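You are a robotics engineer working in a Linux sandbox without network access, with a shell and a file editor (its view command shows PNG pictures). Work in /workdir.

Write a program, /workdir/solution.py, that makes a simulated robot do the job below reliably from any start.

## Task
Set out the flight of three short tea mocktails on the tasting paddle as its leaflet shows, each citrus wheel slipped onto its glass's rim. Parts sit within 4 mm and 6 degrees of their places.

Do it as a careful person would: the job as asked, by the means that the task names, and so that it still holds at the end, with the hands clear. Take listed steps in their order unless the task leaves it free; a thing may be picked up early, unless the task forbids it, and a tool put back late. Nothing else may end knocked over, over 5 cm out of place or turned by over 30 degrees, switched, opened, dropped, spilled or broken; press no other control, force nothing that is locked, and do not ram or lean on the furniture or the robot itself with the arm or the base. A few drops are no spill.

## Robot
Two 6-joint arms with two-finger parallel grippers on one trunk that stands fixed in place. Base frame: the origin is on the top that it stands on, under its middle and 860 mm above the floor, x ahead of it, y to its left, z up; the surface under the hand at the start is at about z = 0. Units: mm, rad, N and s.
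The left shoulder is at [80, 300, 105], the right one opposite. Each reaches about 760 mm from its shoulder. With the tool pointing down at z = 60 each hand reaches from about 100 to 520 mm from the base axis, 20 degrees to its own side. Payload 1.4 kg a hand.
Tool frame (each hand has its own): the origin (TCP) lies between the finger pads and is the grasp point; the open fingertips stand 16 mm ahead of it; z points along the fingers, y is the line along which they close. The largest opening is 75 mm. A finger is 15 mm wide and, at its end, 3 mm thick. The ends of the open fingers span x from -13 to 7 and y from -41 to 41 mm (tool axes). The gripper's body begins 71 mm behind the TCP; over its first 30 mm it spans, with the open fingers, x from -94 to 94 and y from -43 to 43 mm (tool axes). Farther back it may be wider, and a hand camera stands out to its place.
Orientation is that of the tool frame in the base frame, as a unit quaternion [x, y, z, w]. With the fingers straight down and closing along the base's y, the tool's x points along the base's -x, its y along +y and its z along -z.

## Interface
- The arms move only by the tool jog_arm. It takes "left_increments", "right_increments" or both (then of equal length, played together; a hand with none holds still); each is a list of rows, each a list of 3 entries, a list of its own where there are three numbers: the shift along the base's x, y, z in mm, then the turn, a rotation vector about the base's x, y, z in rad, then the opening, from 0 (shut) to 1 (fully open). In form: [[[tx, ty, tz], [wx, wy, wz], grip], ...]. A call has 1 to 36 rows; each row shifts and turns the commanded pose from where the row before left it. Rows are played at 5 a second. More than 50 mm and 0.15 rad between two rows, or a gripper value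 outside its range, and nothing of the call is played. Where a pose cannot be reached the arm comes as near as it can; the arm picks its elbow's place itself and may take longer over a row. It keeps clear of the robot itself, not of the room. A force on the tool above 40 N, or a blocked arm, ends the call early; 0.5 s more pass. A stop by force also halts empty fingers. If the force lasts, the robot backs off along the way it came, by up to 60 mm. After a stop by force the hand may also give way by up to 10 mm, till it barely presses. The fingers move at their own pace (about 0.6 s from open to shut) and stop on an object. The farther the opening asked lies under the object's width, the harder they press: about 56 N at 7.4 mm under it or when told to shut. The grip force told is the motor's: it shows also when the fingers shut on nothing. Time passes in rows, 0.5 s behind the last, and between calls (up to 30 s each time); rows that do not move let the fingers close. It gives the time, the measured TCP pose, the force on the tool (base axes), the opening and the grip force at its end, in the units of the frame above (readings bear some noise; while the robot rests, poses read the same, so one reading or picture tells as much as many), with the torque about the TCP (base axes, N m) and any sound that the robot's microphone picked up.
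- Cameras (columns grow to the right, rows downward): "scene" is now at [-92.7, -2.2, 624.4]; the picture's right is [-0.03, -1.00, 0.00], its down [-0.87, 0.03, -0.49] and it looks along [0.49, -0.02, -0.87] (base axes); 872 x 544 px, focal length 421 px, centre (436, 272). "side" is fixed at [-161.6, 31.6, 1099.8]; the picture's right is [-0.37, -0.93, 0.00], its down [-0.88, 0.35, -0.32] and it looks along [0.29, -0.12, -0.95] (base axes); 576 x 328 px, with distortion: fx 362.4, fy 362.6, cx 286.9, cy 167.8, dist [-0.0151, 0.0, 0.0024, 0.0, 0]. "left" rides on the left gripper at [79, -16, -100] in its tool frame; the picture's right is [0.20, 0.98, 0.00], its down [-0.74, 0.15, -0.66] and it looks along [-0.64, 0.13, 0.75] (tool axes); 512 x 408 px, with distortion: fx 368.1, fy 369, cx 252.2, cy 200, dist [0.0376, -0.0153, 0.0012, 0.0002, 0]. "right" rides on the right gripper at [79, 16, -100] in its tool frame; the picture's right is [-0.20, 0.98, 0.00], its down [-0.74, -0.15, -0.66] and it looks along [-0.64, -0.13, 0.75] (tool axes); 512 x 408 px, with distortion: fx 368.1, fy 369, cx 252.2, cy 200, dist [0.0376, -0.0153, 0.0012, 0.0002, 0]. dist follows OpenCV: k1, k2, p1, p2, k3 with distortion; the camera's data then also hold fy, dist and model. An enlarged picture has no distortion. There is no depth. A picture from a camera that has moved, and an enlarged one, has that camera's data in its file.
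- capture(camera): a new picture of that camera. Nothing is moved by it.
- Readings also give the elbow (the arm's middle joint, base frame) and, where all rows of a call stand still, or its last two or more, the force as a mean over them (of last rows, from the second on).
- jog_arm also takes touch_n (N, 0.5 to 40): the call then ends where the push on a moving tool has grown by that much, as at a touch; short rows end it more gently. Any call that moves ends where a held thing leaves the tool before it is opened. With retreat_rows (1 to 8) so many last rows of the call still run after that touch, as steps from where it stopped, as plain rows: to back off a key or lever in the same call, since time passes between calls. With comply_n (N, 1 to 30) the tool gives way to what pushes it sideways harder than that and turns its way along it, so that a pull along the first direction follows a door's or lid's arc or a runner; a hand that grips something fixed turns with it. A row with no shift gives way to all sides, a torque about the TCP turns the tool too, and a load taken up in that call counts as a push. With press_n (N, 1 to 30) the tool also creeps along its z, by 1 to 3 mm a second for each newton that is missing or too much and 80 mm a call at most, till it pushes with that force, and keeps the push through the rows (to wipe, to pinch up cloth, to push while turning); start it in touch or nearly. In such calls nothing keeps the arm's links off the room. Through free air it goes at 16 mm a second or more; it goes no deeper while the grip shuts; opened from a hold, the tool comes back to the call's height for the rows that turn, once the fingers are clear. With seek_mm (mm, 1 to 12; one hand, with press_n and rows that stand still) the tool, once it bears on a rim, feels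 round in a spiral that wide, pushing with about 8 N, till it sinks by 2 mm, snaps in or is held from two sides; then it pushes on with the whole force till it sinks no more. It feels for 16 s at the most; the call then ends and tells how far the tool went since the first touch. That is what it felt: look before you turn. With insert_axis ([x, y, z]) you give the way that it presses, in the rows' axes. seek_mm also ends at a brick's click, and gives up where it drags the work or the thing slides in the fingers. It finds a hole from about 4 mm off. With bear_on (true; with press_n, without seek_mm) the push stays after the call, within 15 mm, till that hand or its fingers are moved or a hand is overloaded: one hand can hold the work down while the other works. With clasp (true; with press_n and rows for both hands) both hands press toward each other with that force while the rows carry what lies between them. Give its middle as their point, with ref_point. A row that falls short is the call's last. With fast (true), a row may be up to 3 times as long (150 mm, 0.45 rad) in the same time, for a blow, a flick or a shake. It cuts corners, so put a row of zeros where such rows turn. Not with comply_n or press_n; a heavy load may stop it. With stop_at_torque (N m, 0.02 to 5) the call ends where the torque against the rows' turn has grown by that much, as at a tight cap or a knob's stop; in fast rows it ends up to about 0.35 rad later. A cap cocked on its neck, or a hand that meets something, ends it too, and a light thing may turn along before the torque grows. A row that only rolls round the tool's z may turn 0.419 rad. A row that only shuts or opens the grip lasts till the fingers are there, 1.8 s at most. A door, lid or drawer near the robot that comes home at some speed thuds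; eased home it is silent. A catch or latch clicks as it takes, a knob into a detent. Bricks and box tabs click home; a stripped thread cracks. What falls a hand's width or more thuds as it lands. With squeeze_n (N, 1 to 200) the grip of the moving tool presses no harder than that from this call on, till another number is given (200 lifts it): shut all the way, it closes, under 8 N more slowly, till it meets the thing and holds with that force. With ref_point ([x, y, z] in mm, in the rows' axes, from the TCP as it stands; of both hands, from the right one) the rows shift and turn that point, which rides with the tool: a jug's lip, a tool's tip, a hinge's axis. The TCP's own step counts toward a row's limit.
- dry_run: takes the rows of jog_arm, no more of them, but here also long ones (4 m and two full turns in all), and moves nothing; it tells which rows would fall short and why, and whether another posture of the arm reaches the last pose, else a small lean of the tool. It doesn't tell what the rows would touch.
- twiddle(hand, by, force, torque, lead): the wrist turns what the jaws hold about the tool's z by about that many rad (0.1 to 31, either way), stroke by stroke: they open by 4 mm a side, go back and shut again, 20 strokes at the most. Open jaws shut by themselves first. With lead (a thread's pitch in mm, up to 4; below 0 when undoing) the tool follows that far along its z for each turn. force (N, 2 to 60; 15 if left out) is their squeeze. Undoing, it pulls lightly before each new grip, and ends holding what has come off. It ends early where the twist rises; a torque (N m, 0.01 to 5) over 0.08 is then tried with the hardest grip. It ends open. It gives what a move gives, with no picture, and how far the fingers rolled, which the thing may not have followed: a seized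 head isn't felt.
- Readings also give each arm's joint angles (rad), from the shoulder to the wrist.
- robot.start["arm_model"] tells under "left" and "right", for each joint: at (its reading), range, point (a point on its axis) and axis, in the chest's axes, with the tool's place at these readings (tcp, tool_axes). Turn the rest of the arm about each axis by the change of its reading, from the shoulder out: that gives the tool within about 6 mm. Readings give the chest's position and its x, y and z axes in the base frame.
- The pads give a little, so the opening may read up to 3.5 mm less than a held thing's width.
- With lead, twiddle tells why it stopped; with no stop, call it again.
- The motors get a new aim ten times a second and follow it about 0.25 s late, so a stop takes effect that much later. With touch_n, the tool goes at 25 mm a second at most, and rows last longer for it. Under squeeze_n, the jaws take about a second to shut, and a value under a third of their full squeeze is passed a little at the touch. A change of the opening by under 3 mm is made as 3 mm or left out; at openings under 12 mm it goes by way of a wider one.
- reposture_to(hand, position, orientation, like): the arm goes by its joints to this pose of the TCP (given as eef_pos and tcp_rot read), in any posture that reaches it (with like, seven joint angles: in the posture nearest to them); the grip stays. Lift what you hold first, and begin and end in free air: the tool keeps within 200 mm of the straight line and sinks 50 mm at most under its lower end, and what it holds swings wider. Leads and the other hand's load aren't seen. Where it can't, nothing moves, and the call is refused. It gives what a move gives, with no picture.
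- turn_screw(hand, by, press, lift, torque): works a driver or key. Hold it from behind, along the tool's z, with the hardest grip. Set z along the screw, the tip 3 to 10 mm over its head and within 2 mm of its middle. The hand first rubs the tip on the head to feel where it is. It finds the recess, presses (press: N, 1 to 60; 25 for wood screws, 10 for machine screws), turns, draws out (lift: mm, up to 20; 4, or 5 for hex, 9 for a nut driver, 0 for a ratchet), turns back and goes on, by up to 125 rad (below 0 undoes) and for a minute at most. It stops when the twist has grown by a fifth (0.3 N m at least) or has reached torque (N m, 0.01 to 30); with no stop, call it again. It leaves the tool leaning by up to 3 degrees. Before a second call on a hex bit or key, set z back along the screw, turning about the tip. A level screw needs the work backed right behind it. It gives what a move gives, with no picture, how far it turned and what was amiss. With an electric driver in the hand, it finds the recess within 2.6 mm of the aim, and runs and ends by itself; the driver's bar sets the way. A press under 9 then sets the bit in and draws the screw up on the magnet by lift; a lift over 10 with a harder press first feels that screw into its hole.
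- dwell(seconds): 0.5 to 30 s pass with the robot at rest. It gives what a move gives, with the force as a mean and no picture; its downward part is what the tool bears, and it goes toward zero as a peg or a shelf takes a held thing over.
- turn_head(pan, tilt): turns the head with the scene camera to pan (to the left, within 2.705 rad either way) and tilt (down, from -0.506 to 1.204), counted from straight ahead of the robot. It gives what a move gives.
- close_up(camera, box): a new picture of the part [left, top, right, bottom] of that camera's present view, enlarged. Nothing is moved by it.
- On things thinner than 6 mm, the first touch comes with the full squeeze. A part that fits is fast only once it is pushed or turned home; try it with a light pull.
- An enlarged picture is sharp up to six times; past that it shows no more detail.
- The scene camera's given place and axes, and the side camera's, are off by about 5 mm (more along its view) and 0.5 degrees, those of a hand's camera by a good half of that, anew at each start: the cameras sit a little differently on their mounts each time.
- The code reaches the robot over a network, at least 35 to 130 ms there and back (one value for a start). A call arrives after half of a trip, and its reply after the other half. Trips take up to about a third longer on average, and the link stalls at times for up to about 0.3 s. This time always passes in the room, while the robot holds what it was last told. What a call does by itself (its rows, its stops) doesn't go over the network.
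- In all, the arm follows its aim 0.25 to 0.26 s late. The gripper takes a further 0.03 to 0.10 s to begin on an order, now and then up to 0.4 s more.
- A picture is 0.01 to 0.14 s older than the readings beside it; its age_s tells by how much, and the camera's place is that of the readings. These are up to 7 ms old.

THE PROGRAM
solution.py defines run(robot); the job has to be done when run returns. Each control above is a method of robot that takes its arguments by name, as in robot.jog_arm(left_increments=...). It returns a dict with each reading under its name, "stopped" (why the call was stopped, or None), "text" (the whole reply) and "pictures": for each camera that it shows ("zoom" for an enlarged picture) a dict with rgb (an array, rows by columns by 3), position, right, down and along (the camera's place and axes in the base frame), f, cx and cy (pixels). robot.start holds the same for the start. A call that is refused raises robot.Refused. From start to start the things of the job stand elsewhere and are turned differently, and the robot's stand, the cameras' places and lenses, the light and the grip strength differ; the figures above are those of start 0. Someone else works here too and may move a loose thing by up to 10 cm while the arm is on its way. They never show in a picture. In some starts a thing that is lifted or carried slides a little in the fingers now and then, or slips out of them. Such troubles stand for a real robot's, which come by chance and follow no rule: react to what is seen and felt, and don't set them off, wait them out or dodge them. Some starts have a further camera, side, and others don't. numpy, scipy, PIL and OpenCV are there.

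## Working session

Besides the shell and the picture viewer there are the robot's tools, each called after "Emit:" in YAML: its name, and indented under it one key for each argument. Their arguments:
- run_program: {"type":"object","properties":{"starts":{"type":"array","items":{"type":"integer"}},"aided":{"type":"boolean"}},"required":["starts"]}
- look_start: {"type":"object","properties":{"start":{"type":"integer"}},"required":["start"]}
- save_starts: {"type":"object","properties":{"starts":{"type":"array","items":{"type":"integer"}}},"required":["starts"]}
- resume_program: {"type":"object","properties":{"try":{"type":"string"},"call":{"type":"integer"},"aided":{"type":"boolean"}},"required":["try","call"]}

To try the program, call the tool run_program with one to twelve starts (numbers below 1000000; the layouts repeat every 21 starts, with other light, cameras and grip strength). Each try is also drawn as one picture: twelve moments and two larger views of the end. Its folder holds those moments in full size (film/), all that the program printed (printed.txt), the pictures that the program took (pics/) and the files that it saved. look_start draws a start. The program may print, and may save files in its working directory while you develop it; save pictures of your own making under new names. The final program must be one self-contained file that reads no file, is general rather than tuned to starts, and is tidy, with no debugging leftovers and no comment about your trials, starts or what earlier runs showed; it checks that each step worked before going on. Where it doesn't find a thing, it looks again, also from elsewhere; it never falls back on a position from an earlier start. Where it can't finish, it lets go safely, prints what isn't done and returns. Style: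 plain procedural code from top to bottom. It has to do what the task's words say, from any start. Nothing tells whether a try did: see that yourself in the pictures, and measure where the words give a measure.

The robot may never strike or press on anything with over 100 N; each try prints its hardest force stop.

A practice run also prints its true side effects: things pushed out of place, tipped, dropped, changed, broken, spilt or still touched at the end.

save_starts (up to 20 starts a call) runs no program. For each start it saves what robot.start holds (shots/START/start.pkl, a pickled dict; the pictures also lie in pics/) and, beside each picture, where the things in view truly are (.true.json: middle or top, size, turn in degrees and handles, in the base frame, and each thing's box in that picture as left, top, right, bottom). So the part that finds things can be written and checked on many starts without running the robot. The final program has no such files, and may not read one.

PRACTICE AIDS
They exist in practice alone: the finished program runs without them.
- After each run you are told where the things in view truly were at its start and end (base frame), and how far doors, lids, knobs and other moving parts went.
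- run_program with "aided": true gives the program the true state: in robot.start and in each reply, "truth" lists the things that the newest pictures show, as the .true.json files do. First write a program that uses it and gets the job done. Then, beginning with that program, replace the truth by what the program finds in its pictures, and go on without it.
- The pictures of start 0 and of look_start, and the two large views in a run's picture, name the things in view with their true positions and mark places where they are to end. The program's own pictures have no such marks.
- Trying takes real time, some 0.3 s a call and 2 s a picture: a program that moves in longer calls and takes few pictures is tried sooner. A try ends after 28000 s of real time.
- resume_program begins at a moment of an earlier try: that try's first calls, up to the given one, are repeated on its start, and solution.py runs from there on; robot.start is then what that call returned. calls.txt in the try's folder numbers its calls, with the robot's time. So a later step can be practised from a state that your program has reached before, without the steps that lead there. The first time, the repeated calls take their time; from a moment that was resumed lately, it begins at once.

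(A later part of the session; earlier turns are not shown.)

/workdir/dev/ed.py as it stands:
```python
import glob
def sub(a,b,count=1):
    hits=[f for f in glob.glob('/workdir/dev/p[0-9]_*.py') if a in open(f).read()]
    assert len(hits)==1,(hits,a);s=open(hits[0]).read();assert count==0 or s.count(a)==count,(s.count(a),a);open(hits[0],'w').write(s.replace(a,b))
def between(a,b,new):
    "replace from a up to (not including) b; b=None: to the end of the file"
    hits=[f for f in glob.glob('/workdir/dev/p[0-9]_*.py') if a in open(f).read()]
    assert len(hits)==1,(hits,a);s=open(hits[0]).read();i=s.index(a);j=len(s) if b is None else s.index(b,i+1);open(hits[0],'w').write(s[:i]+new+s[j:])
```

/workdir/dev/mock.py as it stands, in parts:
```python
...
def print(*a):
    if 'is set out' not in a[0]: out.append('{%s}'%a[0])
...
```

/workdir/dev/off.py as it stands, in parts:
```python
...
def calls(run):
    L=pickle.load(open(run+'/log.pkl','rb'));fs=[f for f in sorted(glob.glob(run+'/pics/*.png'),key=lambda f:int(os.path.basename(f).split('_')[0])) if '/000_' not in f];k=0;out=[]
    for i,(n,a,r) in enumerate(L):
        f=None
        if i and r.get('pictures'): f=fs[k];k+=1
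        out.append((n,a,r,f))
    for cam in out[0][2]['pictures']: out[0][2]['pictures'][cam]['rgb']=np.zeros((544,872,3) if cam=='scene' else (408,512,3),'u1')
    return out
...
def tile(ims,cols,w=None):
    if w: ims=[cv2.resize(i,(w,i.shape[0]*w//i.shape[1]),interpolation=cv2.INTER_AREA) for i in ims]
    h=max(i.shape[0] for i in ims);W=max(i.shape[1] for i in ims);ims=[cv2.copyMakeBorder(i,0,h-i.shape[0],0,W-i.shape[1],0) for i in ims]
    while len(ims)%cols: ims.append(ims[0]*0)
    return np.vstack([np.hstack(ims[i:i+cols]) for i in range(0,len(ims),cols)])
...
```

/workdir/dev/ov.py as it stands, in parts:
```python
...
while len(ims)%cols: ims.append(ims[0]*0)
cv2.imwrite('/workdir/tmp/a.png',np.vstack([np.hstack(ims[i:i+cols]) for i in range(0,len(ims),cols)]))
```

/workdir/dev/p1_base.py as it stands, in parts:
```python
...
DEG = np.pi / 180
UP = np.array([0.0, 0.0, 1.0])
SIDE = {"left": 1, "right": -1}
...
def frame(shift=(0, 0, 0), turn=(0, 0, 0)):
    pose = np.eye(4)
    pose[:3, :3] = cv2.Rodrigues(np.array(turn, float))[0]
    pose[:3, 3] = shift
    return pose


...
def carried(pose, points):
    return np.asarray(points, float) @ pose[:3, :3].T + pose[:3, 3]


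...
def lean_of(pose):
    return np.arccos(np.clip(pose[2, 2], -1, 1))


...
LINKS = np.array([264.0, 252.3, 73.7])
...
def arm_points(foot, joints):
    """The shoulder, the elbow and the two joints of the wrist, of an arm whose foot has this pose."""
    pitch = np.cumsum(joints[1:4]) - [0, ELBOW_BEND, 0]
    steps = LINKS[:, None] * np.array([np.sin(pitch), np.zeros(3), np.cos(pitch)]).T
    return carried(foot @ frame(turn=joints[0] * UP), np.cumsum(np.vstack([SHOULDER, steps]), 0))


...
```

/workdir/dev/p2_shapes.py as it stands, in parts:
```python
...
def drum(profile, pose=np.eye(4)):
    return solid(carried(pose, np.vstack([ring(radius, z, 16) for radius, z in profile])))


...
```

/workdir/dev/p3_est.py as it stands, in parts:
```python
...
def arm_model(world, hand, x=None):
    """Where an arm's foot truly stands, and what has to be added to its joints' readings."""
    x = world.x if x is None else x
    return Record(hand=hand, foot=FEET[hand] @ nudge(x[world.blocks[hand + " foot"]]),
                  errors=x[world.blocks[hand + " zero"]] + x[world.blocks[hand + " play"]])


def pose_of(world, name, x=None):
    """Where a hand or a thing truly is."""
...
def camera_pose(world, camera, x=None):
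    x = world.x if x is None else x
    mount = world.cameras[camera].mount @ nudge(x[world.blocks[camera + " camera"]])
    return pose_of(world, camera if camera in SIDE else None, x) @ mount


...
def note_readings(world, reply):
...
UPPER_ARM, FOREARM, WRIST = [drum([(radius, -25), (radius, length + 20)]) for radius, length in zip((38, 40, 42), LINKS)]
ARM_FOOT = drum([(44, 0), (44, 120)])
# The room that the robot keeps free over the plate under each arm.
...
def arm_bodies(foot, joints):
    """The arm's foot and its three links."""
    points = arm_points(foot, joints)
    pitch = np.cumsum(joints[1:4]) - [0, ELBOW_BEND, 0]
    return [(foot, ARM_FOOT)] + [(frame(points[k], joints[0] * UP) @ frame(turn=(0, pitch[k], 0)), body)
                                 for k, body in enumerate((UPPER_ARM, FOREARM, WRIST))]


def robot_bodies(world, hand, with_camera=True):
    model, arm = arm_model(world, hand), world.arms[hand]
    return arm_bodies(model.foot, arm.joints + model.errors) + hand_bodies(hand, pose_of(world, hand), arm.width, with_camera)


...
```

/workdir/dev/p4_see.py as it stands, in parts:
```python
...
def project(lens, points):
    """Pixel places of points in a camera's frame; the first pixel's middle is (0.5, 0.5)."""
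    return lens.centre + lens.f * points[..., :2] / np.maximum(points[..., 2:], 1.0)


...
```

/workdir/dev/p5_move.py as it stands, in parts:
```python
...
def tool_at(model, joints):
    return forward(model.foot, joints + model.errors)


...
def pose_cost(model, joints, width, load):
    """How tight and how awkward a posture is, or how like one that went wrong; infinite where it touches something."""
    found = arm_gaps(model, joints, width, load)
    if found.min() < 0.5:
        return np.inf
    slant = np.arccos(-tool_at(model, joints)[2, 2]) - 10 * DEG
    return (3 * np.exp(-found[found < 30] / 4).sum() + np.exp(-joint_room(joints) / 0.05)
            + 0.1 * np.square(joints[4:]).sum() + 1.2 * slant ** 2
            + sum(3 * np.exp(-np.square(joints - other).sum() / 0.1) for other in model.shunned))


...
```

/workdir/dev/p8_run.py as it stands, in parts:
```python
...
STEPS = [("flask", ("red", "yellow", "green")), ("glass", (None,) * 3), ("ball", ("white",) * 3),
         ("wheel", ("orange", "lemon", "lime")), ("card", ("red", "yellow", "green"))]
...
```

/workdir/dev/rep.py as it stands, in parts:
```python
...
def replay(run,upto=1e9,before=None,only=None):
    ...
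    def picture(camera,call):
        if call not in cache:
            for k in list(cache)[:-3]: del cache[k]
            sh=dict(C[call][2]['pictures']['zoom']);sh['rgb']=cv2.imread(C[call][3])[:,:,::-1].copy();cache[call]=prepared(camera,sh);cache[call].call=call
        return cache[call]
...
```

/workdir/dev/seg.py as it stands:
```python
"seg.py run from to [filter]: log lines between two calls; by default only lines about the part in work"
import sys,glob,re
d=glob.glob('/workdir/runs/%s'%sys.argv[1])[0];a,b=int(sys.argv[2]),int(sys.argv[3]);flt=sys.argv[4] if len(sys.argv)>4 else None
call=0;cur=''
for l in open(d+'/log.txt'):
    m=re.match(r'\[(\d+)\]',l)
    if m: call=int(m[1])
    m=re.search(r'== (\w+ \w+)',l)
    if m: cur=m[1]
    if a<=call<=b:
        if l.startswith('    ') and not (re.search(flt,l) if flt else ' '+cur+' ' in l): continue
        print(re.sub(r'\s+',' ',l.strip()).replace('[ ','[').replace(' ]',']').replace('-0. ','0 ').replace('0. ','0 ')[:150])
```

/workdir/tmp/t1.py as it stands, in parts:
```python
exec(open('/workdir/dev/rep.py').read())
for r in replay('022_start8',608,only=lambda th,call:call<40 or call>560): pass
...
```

View /workdir/runs/022_start8/film.png

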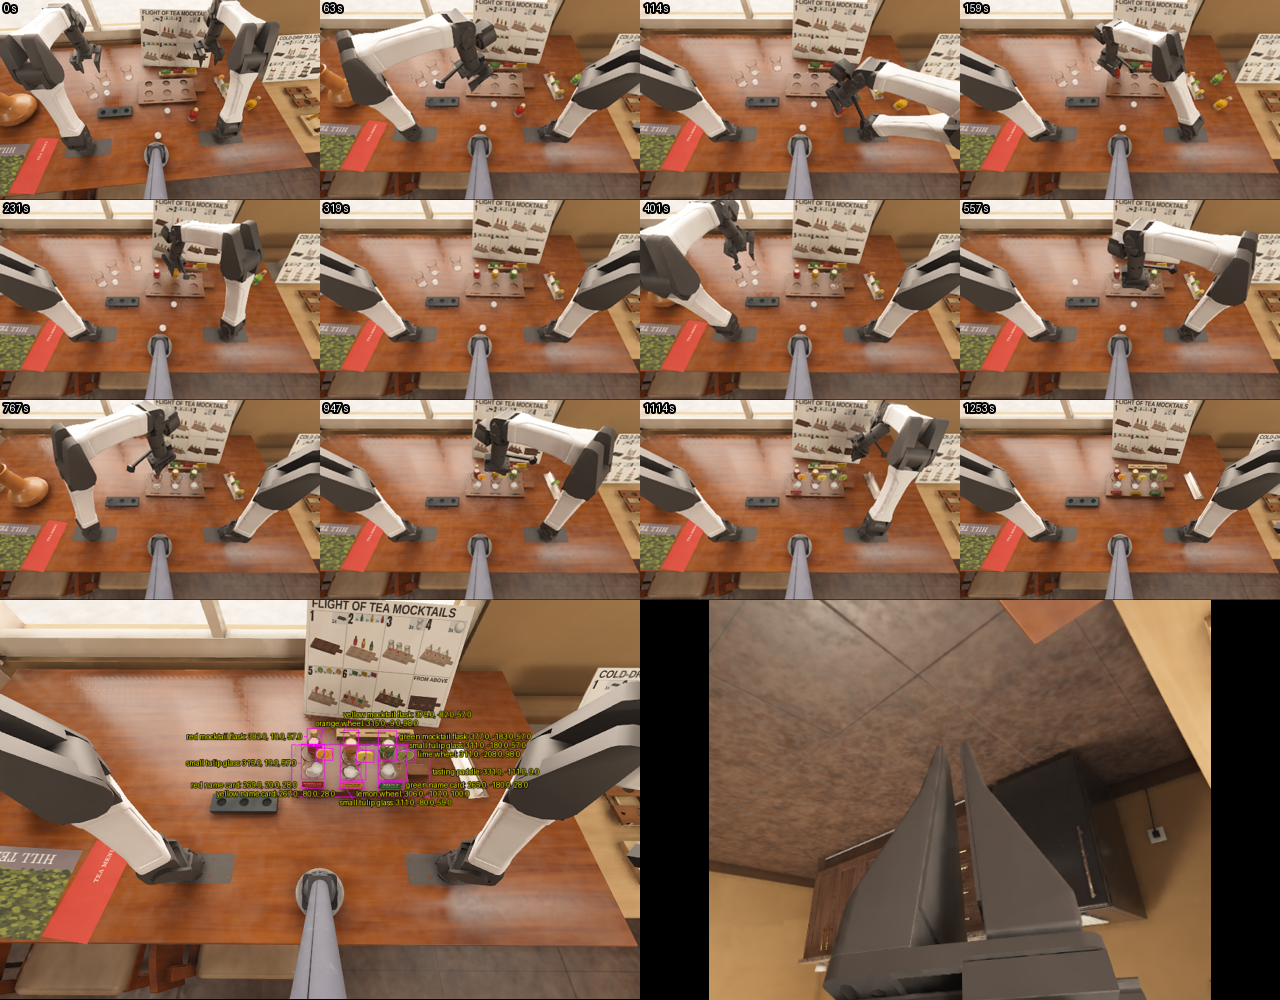

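```bash
cd /workdir && cat > tmp/t2.py <<'E'
exec(open('/workdir/dev/rep.py').read())
ims=[]
for run,frames in (('022_start8',(1,4,7,8,9,10)),):
    for r in replay(run,40): pass
    w=r.w;C=w.C
    ts=[(float(l.split()[1]),int(l.split()[0])) for l in open('/workdir/runs/%s/calls.txt'%run) if l.split()[0].isdigit()]
    for f in sorted(glob.glob('/workdir/runs/%s/film/*.png'%run)):
        k,t=os.path.basename(f)[:-5].split('_')
        if int(k) not in frames: continue
        c=min([(abs(tt-float(t)),c) for tt,c in ts if C[c][0]=='jog_arm'])[1];note_readings(w,C[c][2])
        im=cv2.imread(f);lens=w.cameras['scene'];s=im.shape[1]/872;S=4;cam=inv(camera_pose(w,'scene'))
        hand=min(SIDE,key=lambda h:abs(w.arms[h].joints[0]));m=arm_model(w,hand);q=w.arms[hand].joints+m.errors
        mid=project(lens,carried(cam,arm_points(m.foot,q)[3]))*s
        im=cv2.resize(im,None,fx=S,fy=S,interpolation=cv2.INTER_CUBIC);im=(255*(im/255.)**.6).astype('u1')
        for pose,b in robot_bodies(w,hand):
            px=project(lens,carried(cam@pose,b.skin))*s*S;cv2.polylines(im,[cv2.convexHull(px.astype('f4')).astype('i4')],True,(0,255,0),1,16)
        im=cv2.getRectSubPix(im,(640,640),tuple(map(float,mid*S)));cv2.putText(im,'%s %s'%(t,(q/DEG).round()),(4,16),0,.5,(255,255,255),2);ims.append(im)
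cv2.imwrite('/workdir/tmp/a.png',tile(ims,3))
E
export OMP_NUM_THREADS=1 OPENBLAS_NUM_THREADS=1; python3 tmp/t2.py
```

```text
(no output)
```

View /workdir/tmp/a.png

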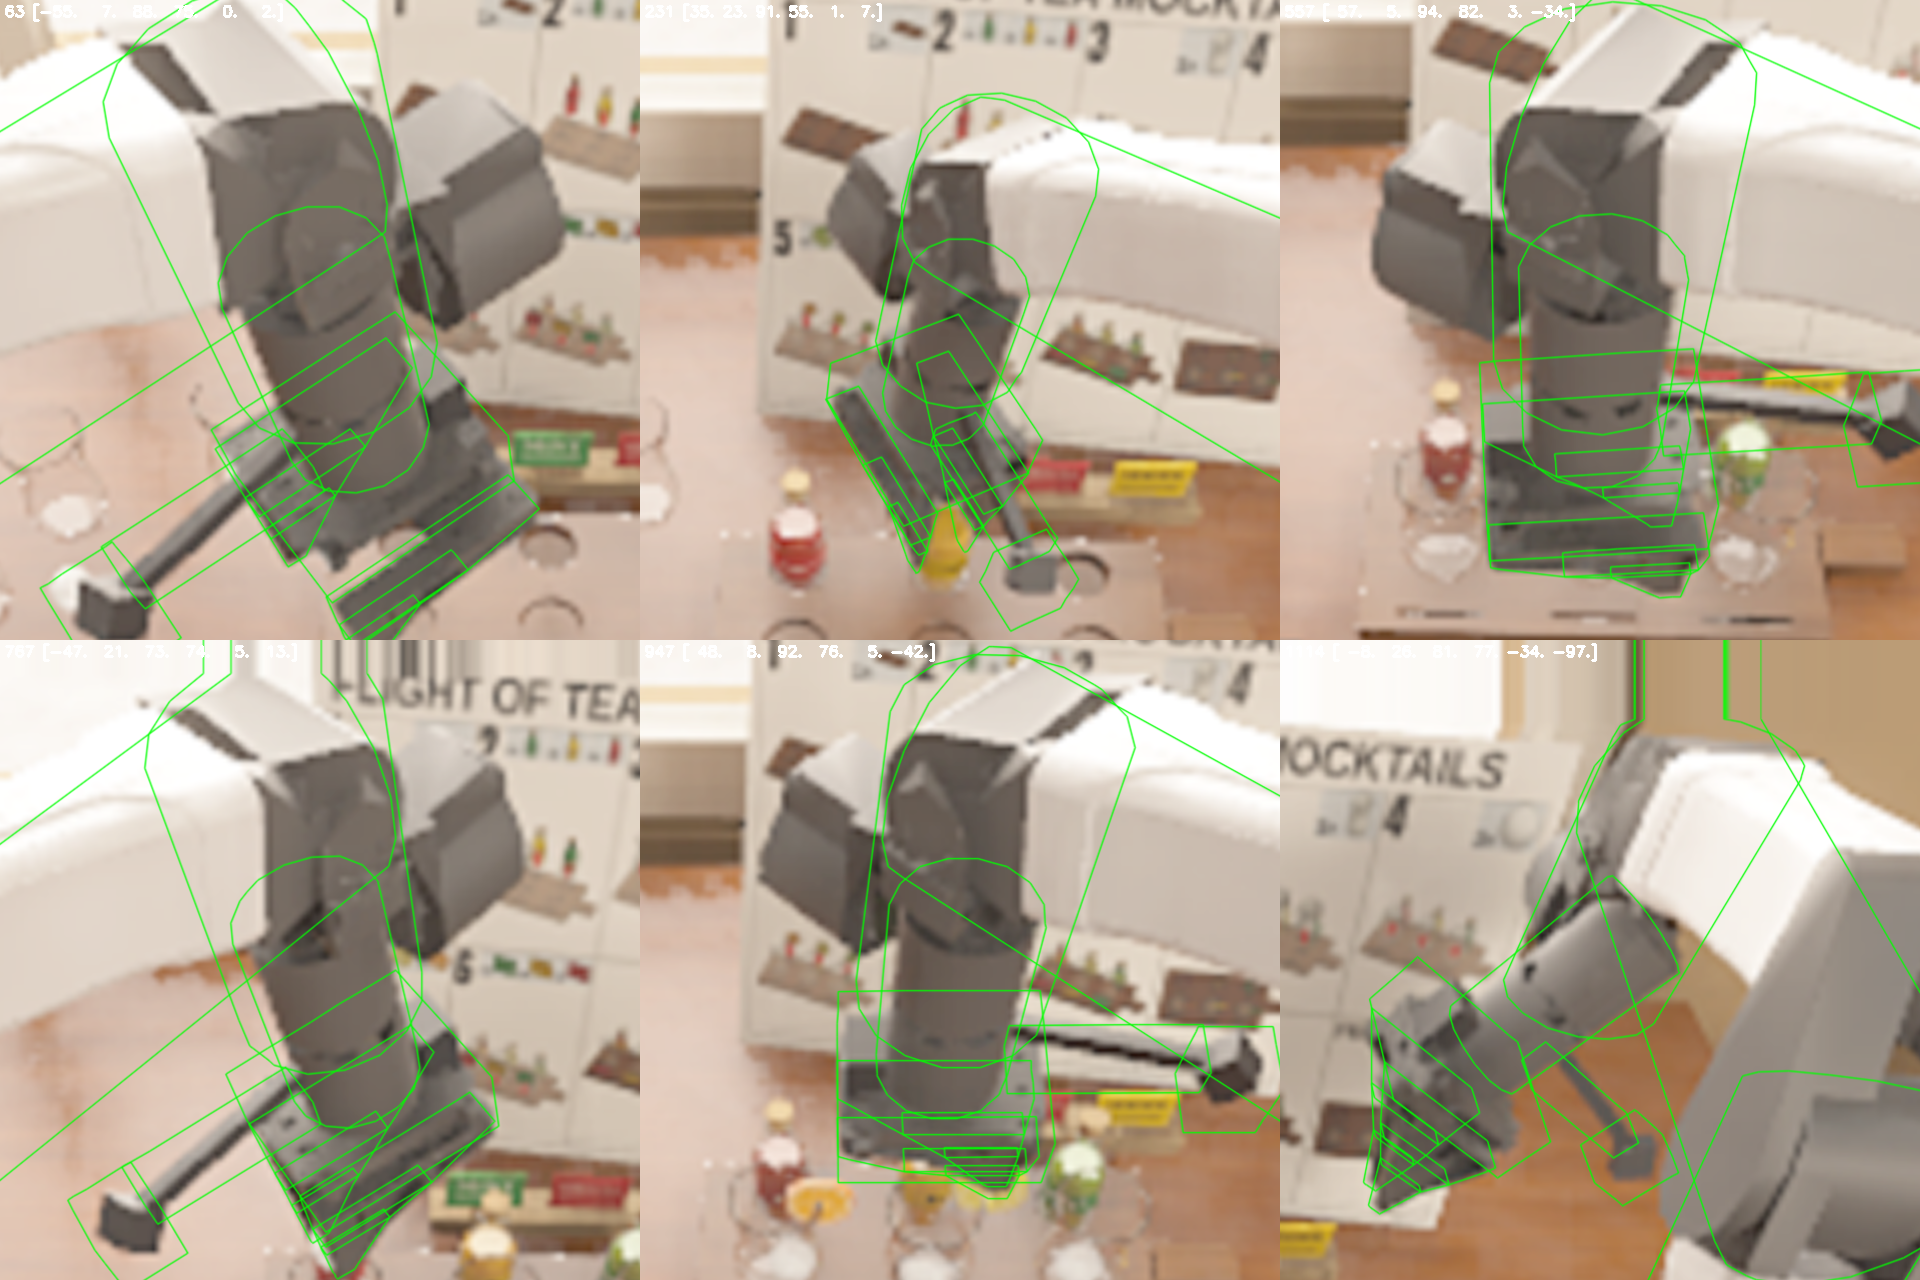

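```bash
cd /workdir && PYTHONPATH=dev python3 - <<'E'
from ed import *
sub('''ARM_FOOT = drum(''','''WRIST_MOTOR = drum([(37, 25), (37, 92)], frame(LINKS[2] * UP, (0, -90 * DEG, 0)))
ARM_FOOT = drum(''')
sub('''    """The arm's foot and its three links."""''','''    """The arm's foot, its three links and the motor on its wrist."""''')
sub('''for k, body in enumerate((UPPER_ARM, FOREARM, WRIST))]''','''for k, body in zip((0, 1, 2, 2), (UPPER_ARM, FOREARM, WRIST, WRIST_MOTOR))]''')
sub('''    slant = np.arccos(-tool_at(model, joints)[2, 2]) - 10 * DEG''','''    slant = np.pi - lean_of(tool_at(model, joints)) - 10 * DEG''')
E
export OMP_NUM_THREADS=1 OPENBLAS_NUM_THREADS=1; python3 tmp/t2.py;  python3 dev/seg.py 022_start4 255 375; echo; python3 dev/seg.py 022_start7 228 375
```

```text
[257] glide 0.2 0.6 in 5
[258] shut 55.3 17.0
[262] glide -0.1 0.5 in 4
l glass 6 0.44/116 [3.4 0.7 1.5 0.4 -1.4 -0.1] err [-4.6 1.4 0.9] tilt 1/1.7
[266] travel left [292.6 25.7 119.9] miss [-2.3 -0.1 1.1]
l glass 6 0.35/116 [0.8 0.1 -0.2 0 -0.2 0.] err [-4. -0.5 0.1] tilt 2/0.7
s glass 6 0.41/78 [0 0.1 -0.1 0.2 -0.1 -0.] err [-4.1 -0.5 0.] tilt 2/0.6
[282] glide -0.3 0.1 in 14
l glass 6 0.36/118 [0 0 0 0 0 -0.] err [-2.9 -0.8 -0.5] tilt 2/0.4
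s glass 6 0.36/73 [0.1 0 -0.1 0.1 -0.1 0.] err [-2.9 -0.9 -0.5] tilt 2/0.3
[293] glide 2.5 6.1 in 9
l glass 6 0.38/112 [-7.6 0.3 0.3 0.2 5.5 -0.1] err [-3.3 -1.1 -1.1] tilt 5/3.4
s glass 6 0.39/56 [-0.1 -0.1 0.1 -0.1 -0.2 -0.] err [-3.6 -1. -0.9] tilt 5/3.3
[295] Trying again: the glass 6 did not go in.
l glass 6 0.43/103 [-0.4 0.2 -0.2 0 0.6 0.1] err [-3.3 -1.1 -1.3] tilt 5/3.8
[307] glide -0.1 1.2 in 10
[308] travel left [290.9 27.9 118.1] miss [-3.3 1.4 -0.6]
l glass 6 0.35/115 [-1. 0.6 0.3 0.3 0.3 0.] err [-3.9 -0.9 -0.8] tilt 3/1.6
s glass 6 0.36/68 [0 0 0.1 0.1 -0.2 -0.1] err [-4.1 -0.8 -0.7] tilt 3/1.4
[319] glide 0.2 0.5 in 9
l glass 6 0.33/115 [0 0.1 0.1 0 0 0.1] err [-2.5 -0.4 -0.7] tilt 2/0.2
s glass 6 0.41/67 [0.1 0.1 0 0 0 0.1] err [-2.4 -0.4 -0.7] tilt 2/0.2
[324] glide -1.9 0.5 in 3
l glass 6 0.35/115 [0 0 0 0 0 0.] err [-2.6 -0.4 -1.] tilt 2/0.4
s glass 6 0.38/67 [0.1 0 0 0 0 0.] err [-2.6 -0.4 -1.] tilt 2/0.4
[333] glide 3.1 5.5 in 7
l glass 6 0.31/102 [-5.2 -0.3 -0.1 -0.2 4. -0.] err [-2.7 -1.6 -1.7] tilt 4/1.9
s glass 6 0.36/63 [-1.4 -0.1 0.5 -0.1 0.2 0.1] err [-3.7 -1. -1.2] tilt 4/2.1
[335] Trying again: the glass 6 did not go in.
l glass 6 0.40/103 [-0.5 0.1 0.1 0 0.4 0.] err [-3.9 -0.8 -1.1] tilt 4/2.5
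[346] glide -1.4 1.0 in 9
[347] travel left [291.4 28.1 115.3] miss [-3.3 2.5 -2.5]
l glass 6 0.36/108 [-0.7 0.1 0.2 0 0.3 0.] err [-2.8 -0.2 -0.2] tilt 3/1.8
s glass 6 0.35/65 [0.1 0.1 0 0.2 -0.1 -0.1] err [-2.9 -0.2 -0.2] tilt 3/1.6
[357] glide 0.5 0.4 in 8
l glass 6 0.36/111 [0 0 0 0 0 -0.] err [-2.5 0.1 -0.7] tilt 2/0.5
s glass 6 0.39/65 [-0.1 -0.1 0 0 0 -0.] err [-2.6 0 -0.7] tilt 2/0.5
[367] glide -0.2 2.0 in 8
l glass 6 0.35/101 [-0.2 0.5 0.2 0.2 0.1 0.1] err [-2.5 -0.3 0.] tilt 1/0.2
s glass 6 0.33/49 [-0.3 0.2 0.1 0.1 0.1 -0.1] err [-2.7 -0.1 0.2] tilt 1/0.2
[369] release glass 6 [0.5 2.1 0.2] grip [4.1 -1.1 69.2]

[230] glide 1.0 1.3 in 11
r red flask 0.53/81 [0.1 0 0.2 -0.1 -0.4 -0.] err [-10.2 -1.4 0.7] tilt 0/0.5
s red flask 0.55/57 [1.8 0.7 0 0.2 -0.5 -0.] err [-8.9 -0.9 0.8] tilt 0/0.0
[232] release red flask [0.6 0.3 1.3] grip [-1.9 0.2 26.4]
[242] glide -1.0 0.6 in 9
[242] survey ['red flask']
[243] travel right [-92.7 -499.8 224.1] miss [-0.7 0.2 -0.4]
s red flask 0.49/107 [-0.4 -0.2 0 0 0 -0.] err [-8.4 -1.2 -0.5] tilt 0/0.0
[248] find red flask [155.6 -227.2]
[250] == red flask 0 left 1.2 tilt 27 t 314.3
[253] Trying again: the left arm was stopped: left hand out of reach, approached as far as the arm can.
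[253] == red flask 0 left 1.6 tilt 27 t 331.4
[255] travel left [159.3 -192.9 140.4] miss [1.6 0 -4.6]
l red flask 0.56/64 [2.8 -2.6 4.8 -0.7 0.4 0.3] err [-6.3 -1.5 -0.5] tilt 0/0.0
s red flask 0.48/67 [-2. 0 0 0 0 0.5] err [-8.2 -1.5 -0.5] tilt 0/0.0
[258] travel left [161.2 -205.9 90.1] miss [0.2 2.1 4.9]
l red flask 0.42/99 [-0.2 -0.2 0 -0.1 0.3 0.1] err [-8.2 -1.4 -0.5] tilt 0/0.0
[267] glide -0.4 0.6 in 8
l red flask 0.52/107 [-2.9 -0.9 0.6 -0.2 0.1 -0.8] err [-8.4 -1.4 -0.5] tilt 0/0.0
[274] Trying again: the left arm was stopped: left hand out of reach, approached as far as the arm can.
[283] glide 0.2 1.2 in 9
[283] == red flask 0 left 2.0 tilt 34 t 359.1
[285] travel left [143.9 -185.7 145.7] miss [-2. 2.8 0.7]
l red flask 0.42/52 [-0.7 0.7 0.2 0 0 -0.6] err [-9. -0.7 -0.5] tilt 0/0.0
s red flask 0.54/59 [0.5 -0.5 0 0 0 0.] err [-8.5 -1.2 -0.5] tilt 0/0.0
[288] travel left [149.5 -203. 86.6] miss [0.3 0.1 4.8]
l red flask 0.46/95 [1.2 1.9 -0.2 0.2 -0.2 -0.4] err [-8.3 -1.2 -0.5] tilt 0/0.0
[297] glide 0.4 0.2 in 8
l red flask 0.34/107 [1.6 -0.5 0.3 0 -0.3 -0.9] err [-8.3 -1.3 -0.5] tilt 0/0.0
[304] glide -0.0 0.4 in 6
[305] shut 37.1 31.0
[310] glide -1.3 0.8 in 5
l red flask 0.40/81 [-0.1 -0.2 -1.3 -0.4 -0.7 0.1] err [-7.6 -3.1 0.7] tilt 1/1.2
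[314] travel left [351.3 170.8 81.2] miss [-4.2 1.3 2.]
l red flask 0.43/69 [2.5 0 0.7 -0.1 -2.6 0.] err [-3.5 -2.8 0.9] tilt 2/2.1
s red flask NO 0.21/56 [-0.7 -0.2 0.4 0.2 -0.8 0.] err [-3.5 -2.8 0.9] tilt 2/2.1
s red flask 0.48/56 [-4.3 0.9 -0.1 1.1 2.6 -0.3] err [-5.6 -2.1 0.7] tilt 2/1.4
l red flask 0.38/72 [-0.4 -0.4 0.7 -0.3 -0.1 0.5] err [-6.1 -2.1 1.4] tilt 2/1.2
[328] glide -0.3 0.5 in 12
l red flask 0.39/73 [0 0 0 0 0 0.1] err [-6.2 -1.8 -0.] tilt 1/0.3
s red flask 0.50/56 [0 0 0 0 0 0.] err [-6.2 -1.8 1.] tilt 1/0.3
[337] glide -2.8 0.2 in 7
l red flask 0.40/71 [0 0 0 0 0 0.] err [-5.5 -2.8 -0.1] tilt 1/0.2
s red flask 0.46/56 [-0.1 0 0 0 0 -0.] err [-5.6 -2.8 -0.] tilt 1/0.2
[345] glide 6.6 0.4 in 6
l red flask 0.39/56 [3. -0.3 0.3 -0.5 -2.4 0.1] err [-5. -2.6 1.] tilt 1/3.1
s red flask 0.38/46 [-1.2 0 0.4 0.1 0.4 0.2] err [-5.8 -2.4 1.3] tilt 1/2.6
[347] Trying again: the red flask did not go in.
l red flask 0.48/54 [2.8 -0.1 -0.5 0.2 -1.2 0.2] err [-5. -3.9 1.2] tilt 1/3.5
[359] glide -0.9 0.9 in 10
[360] travel left [357.4 169.1 79.7] miss [1.7 0.2 1.9]
l red flask 0.40/69 [0.1 -0.2 -0.2 -0.6 0.2 0.1] err [-4.2 -3.3 -0.5] tilt 4/0.9
s red flask NO 0.17/56 [-0.4 0 0.4 0.1 -0.5 -0.4] err [-4.2 -3.3 -0.5] tilt 4/0.9
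s red flask 0.47/58 [-4.5 1.1 -0.2 1.3 3.2 -0.3] err [-5.8 -2.7 -0.7] tilt 4/2.9
l red flask 0.36/70 [0.1 -0.1 0.2 -0.3 -0.2 0.5] err [-6. -2.6 -0.5] tilt 4/2.7
[374] glide -0.6 0.4 in 12
l red flask 0.37/73 [0.1 -0.1 0 -0.1 -0.1 0.2] err [-6. -1.9 0.5] tilt 1/0.2
s red flask 0.50/56 [-0.1 0 0 0 0.1 0.1] err [-6. -1.9 0.5] tilt 1/0.1
```

View /workdir/tmp/a.png

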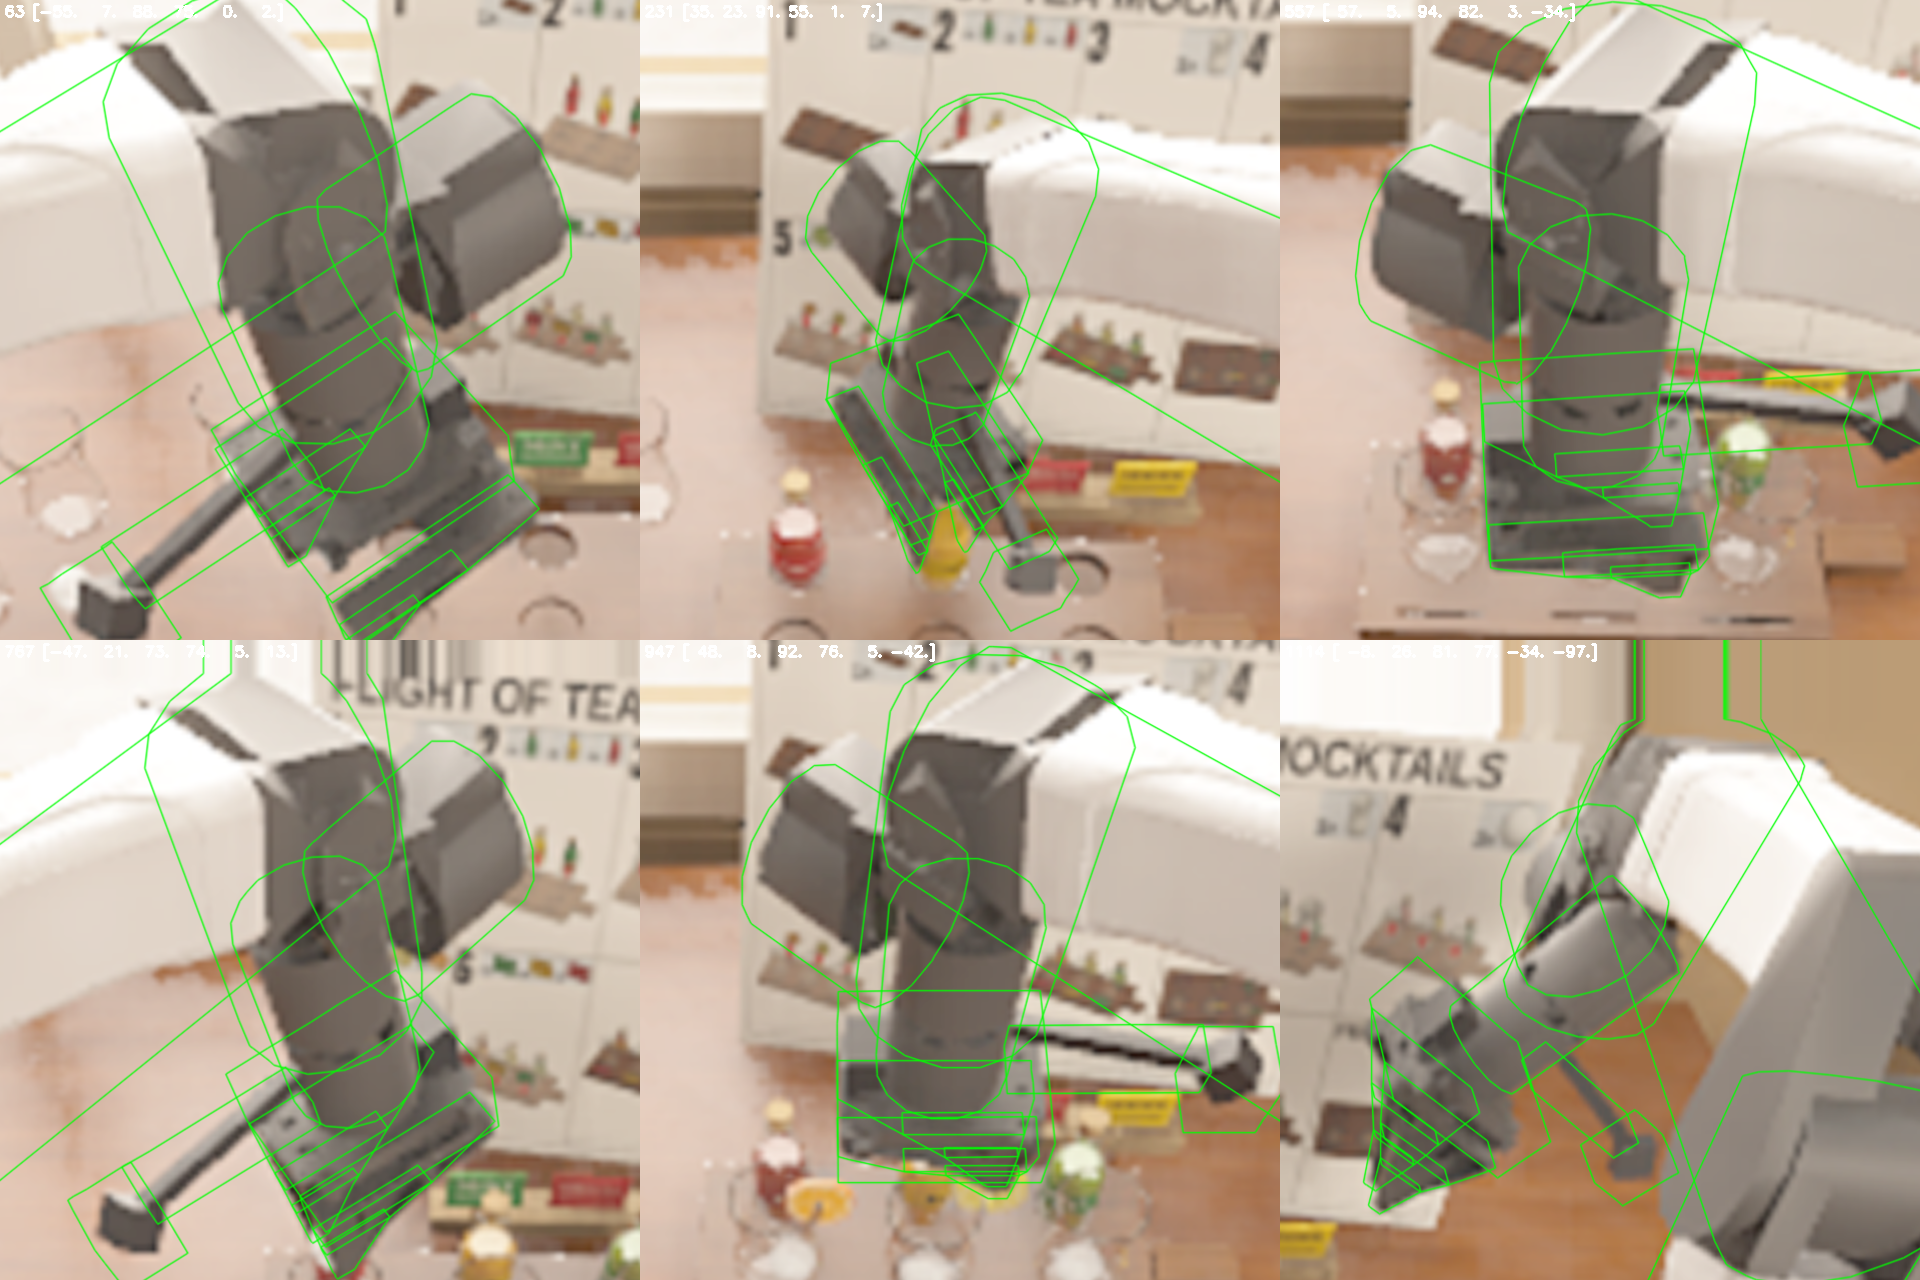

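```bash
cd /workdir && python3 dev/ov.py 022_start4 3 640 251 264 283 284 294 295
```

```text
Traceback (most recent call last):
  File "/workdir/dev/ov.py", line 8, in <module>
    c=int(a.rstrip('n'));im=cv2.imread(M[c]);s=W/im.shape[1];im=cv2.resize(im,None,fx=s,fy=s,interpolation=cv2.INTER_CUBIC if s>1 else cv2.INTER_AREA)
                                       ~^^^
KeyError: 251
```

View /workdir/tmp/a.png

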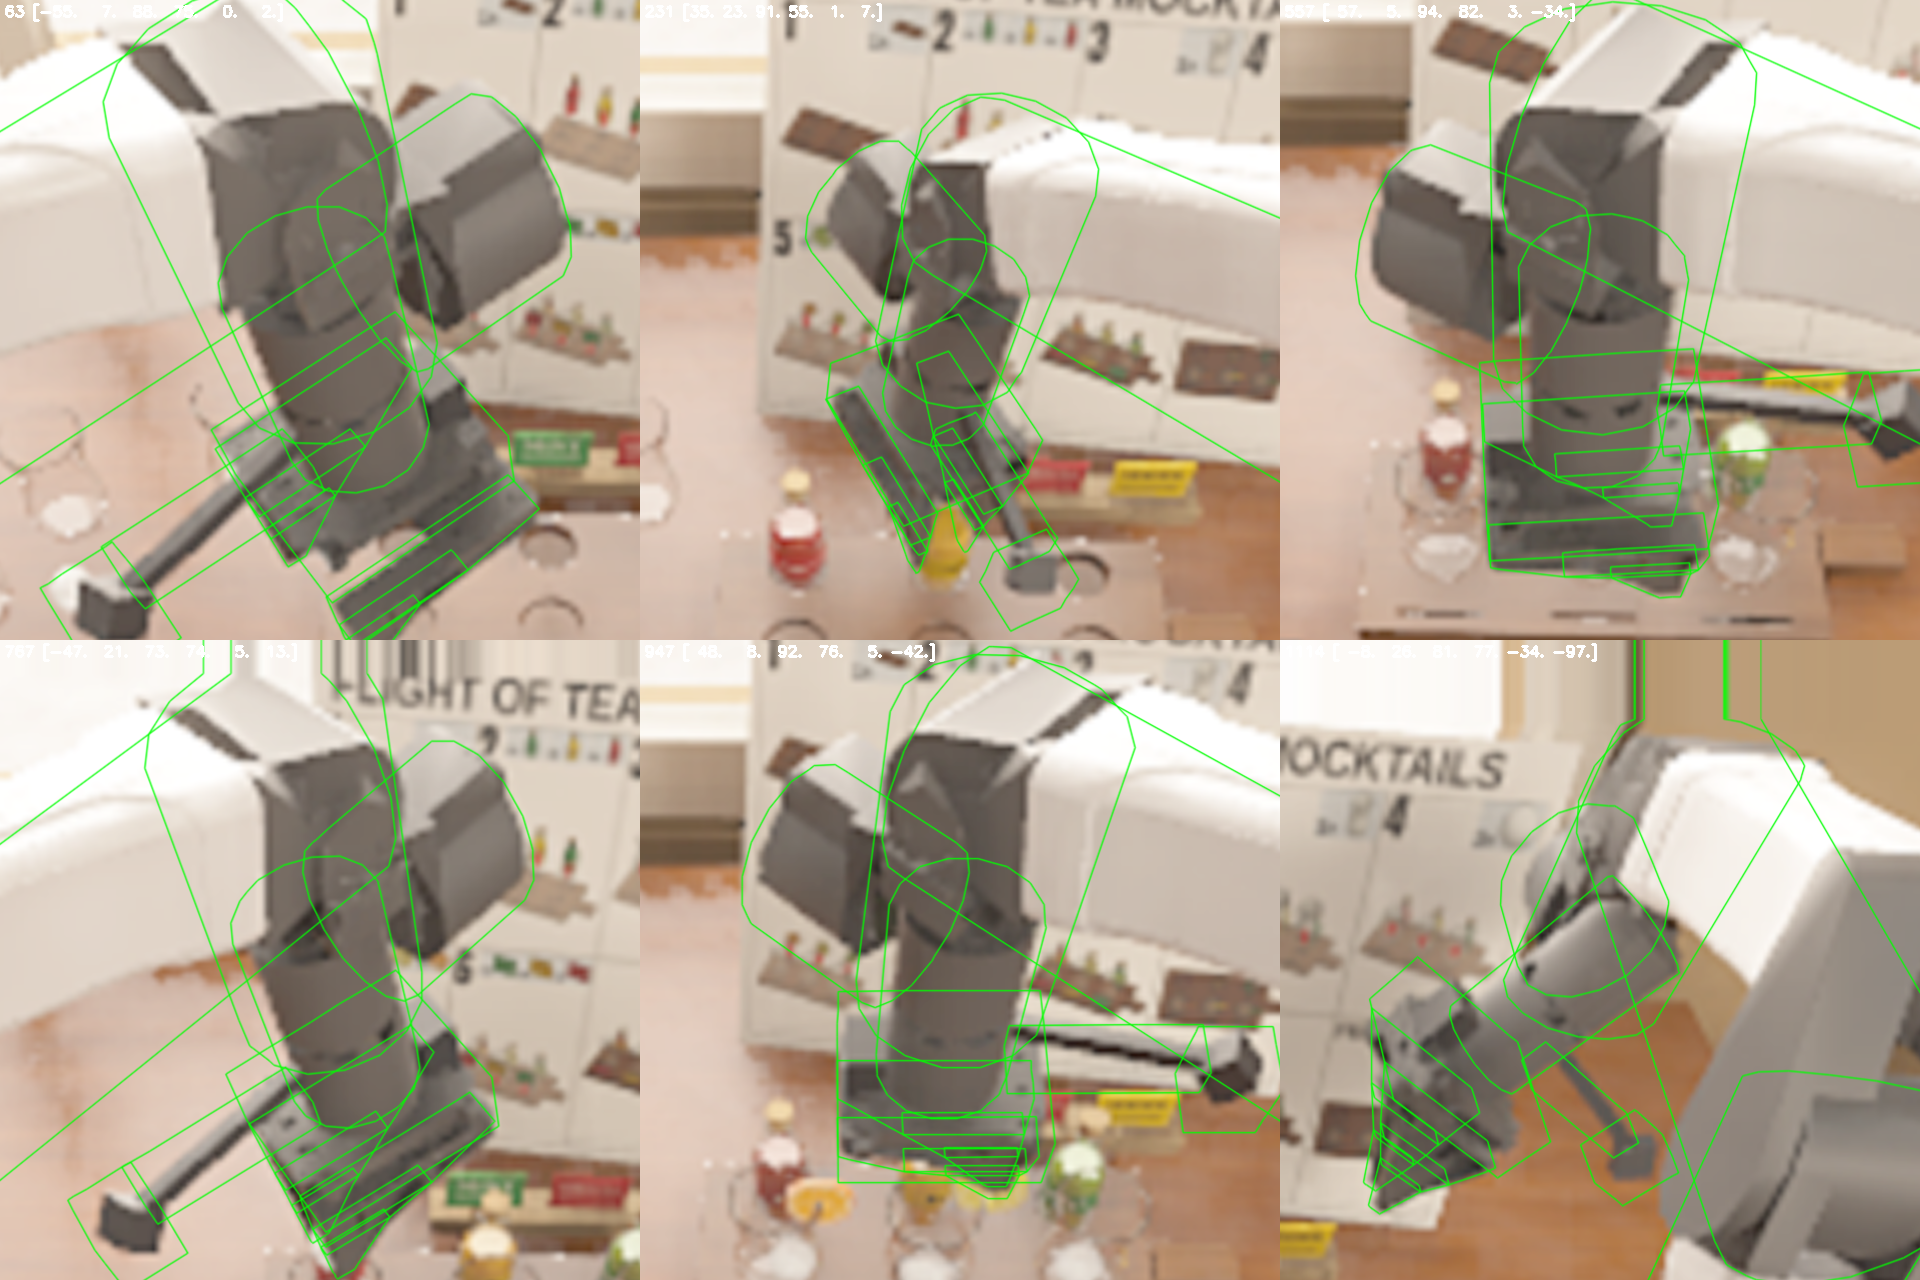

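```bash
cd /workdir && sed -i "s/c=int(a.rstrip('n'));/c=min(k for k in M if k>=int(a.rstrip('n')));/" dev/ov.py && python3 dev/ov.py 022_start4 3 600 251 264 283 284 294 295
```

```text
(no output)
```

View /workdir/tmp/a.png

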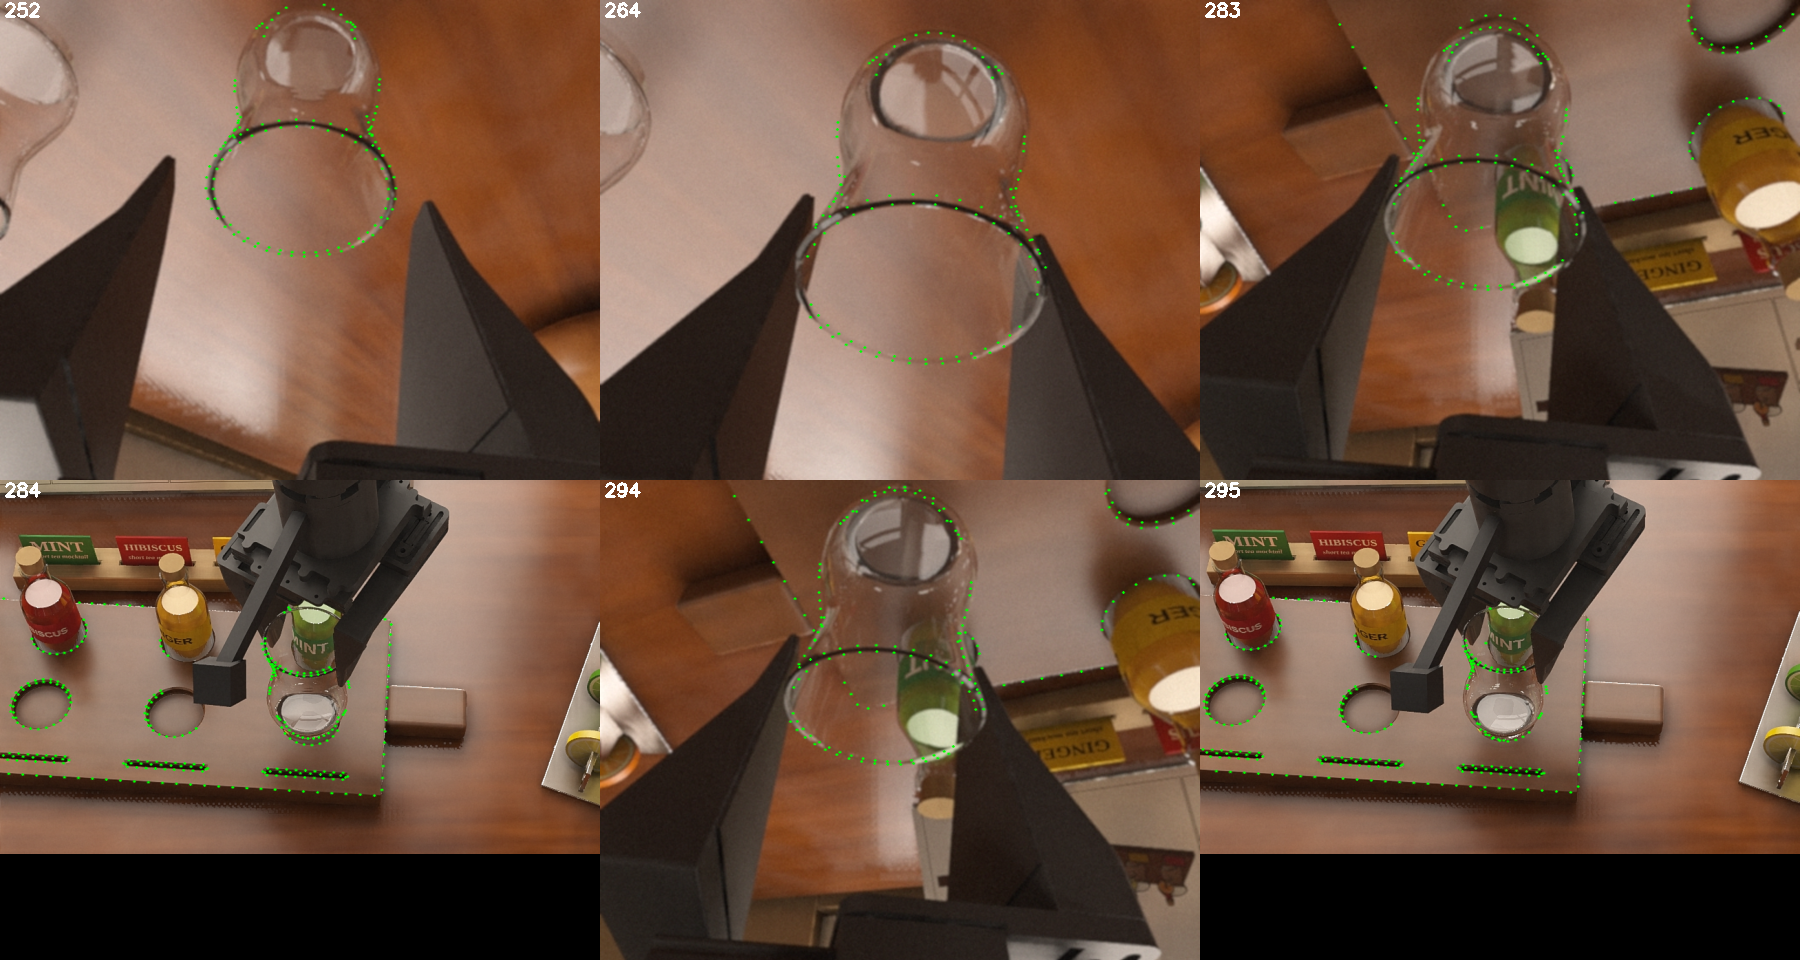

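```bash
cd /workdir && cat > dev/collect.py <<'E'
"collect.py run: replays and stores, for each verdict, the picture file, lens, relative pose and covers -> tmp/col_<run>.pkl"
exec(open('/workdir/dev/rep.py').read())
for run in sys.argv[1:]:
    out=[]
    for r in replay(run):
        if r.thing.kind in('tray',): continue
        for p in r.pics:
            cam=camera_pose(r.w,p.camera)
            if r.thing.kind=='paddle' : continue
            key=[k for k,v in STEPS if k==r.thing.kind]
            out.append(dict(file=r.w.C[p.call][3],shot=r.w.C[p.call][2]['pictures']['zoom'],camera=p.camera,call=p.call,name=r.thing.name,kind=r.thing.kind,parent=r.thing.parent,ok=r.ok,
                rel=inv(cam)@r.pose,nominal=inv(cam)@pose_of(r.w,r.thing.parent)@r.thing.pose,err=r.err,truth=r.truth,
                covers=[(inv(cam)@a,b) for a,b in covers(r.w,p.camera,r.thing) if norm(carried(a,b.middle)-r.pose[:3,3])<300+b.radius]))
    pickle.dump(out,open('/workdir/tmp/col_%s.pkl'%run,'wb'));print(run,len(out),flush=True)
E
export OMP_NUM_THREADS=1 OPENBLAS_NUM_THREADS=1; time (python3 dev/collect.py 022_start{0,3,5,9} & python3 dev/collect.py 022_start{2,4,6,10}; wait)
```

```text
022_start0 305
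022_start2 316
022_start3 335
022_start4 329
022_start5 320
022_start6 368
022_start9 319
022_start10 312
real	4m8.049s
user	7m52.745s
sys	0m5.328s
```

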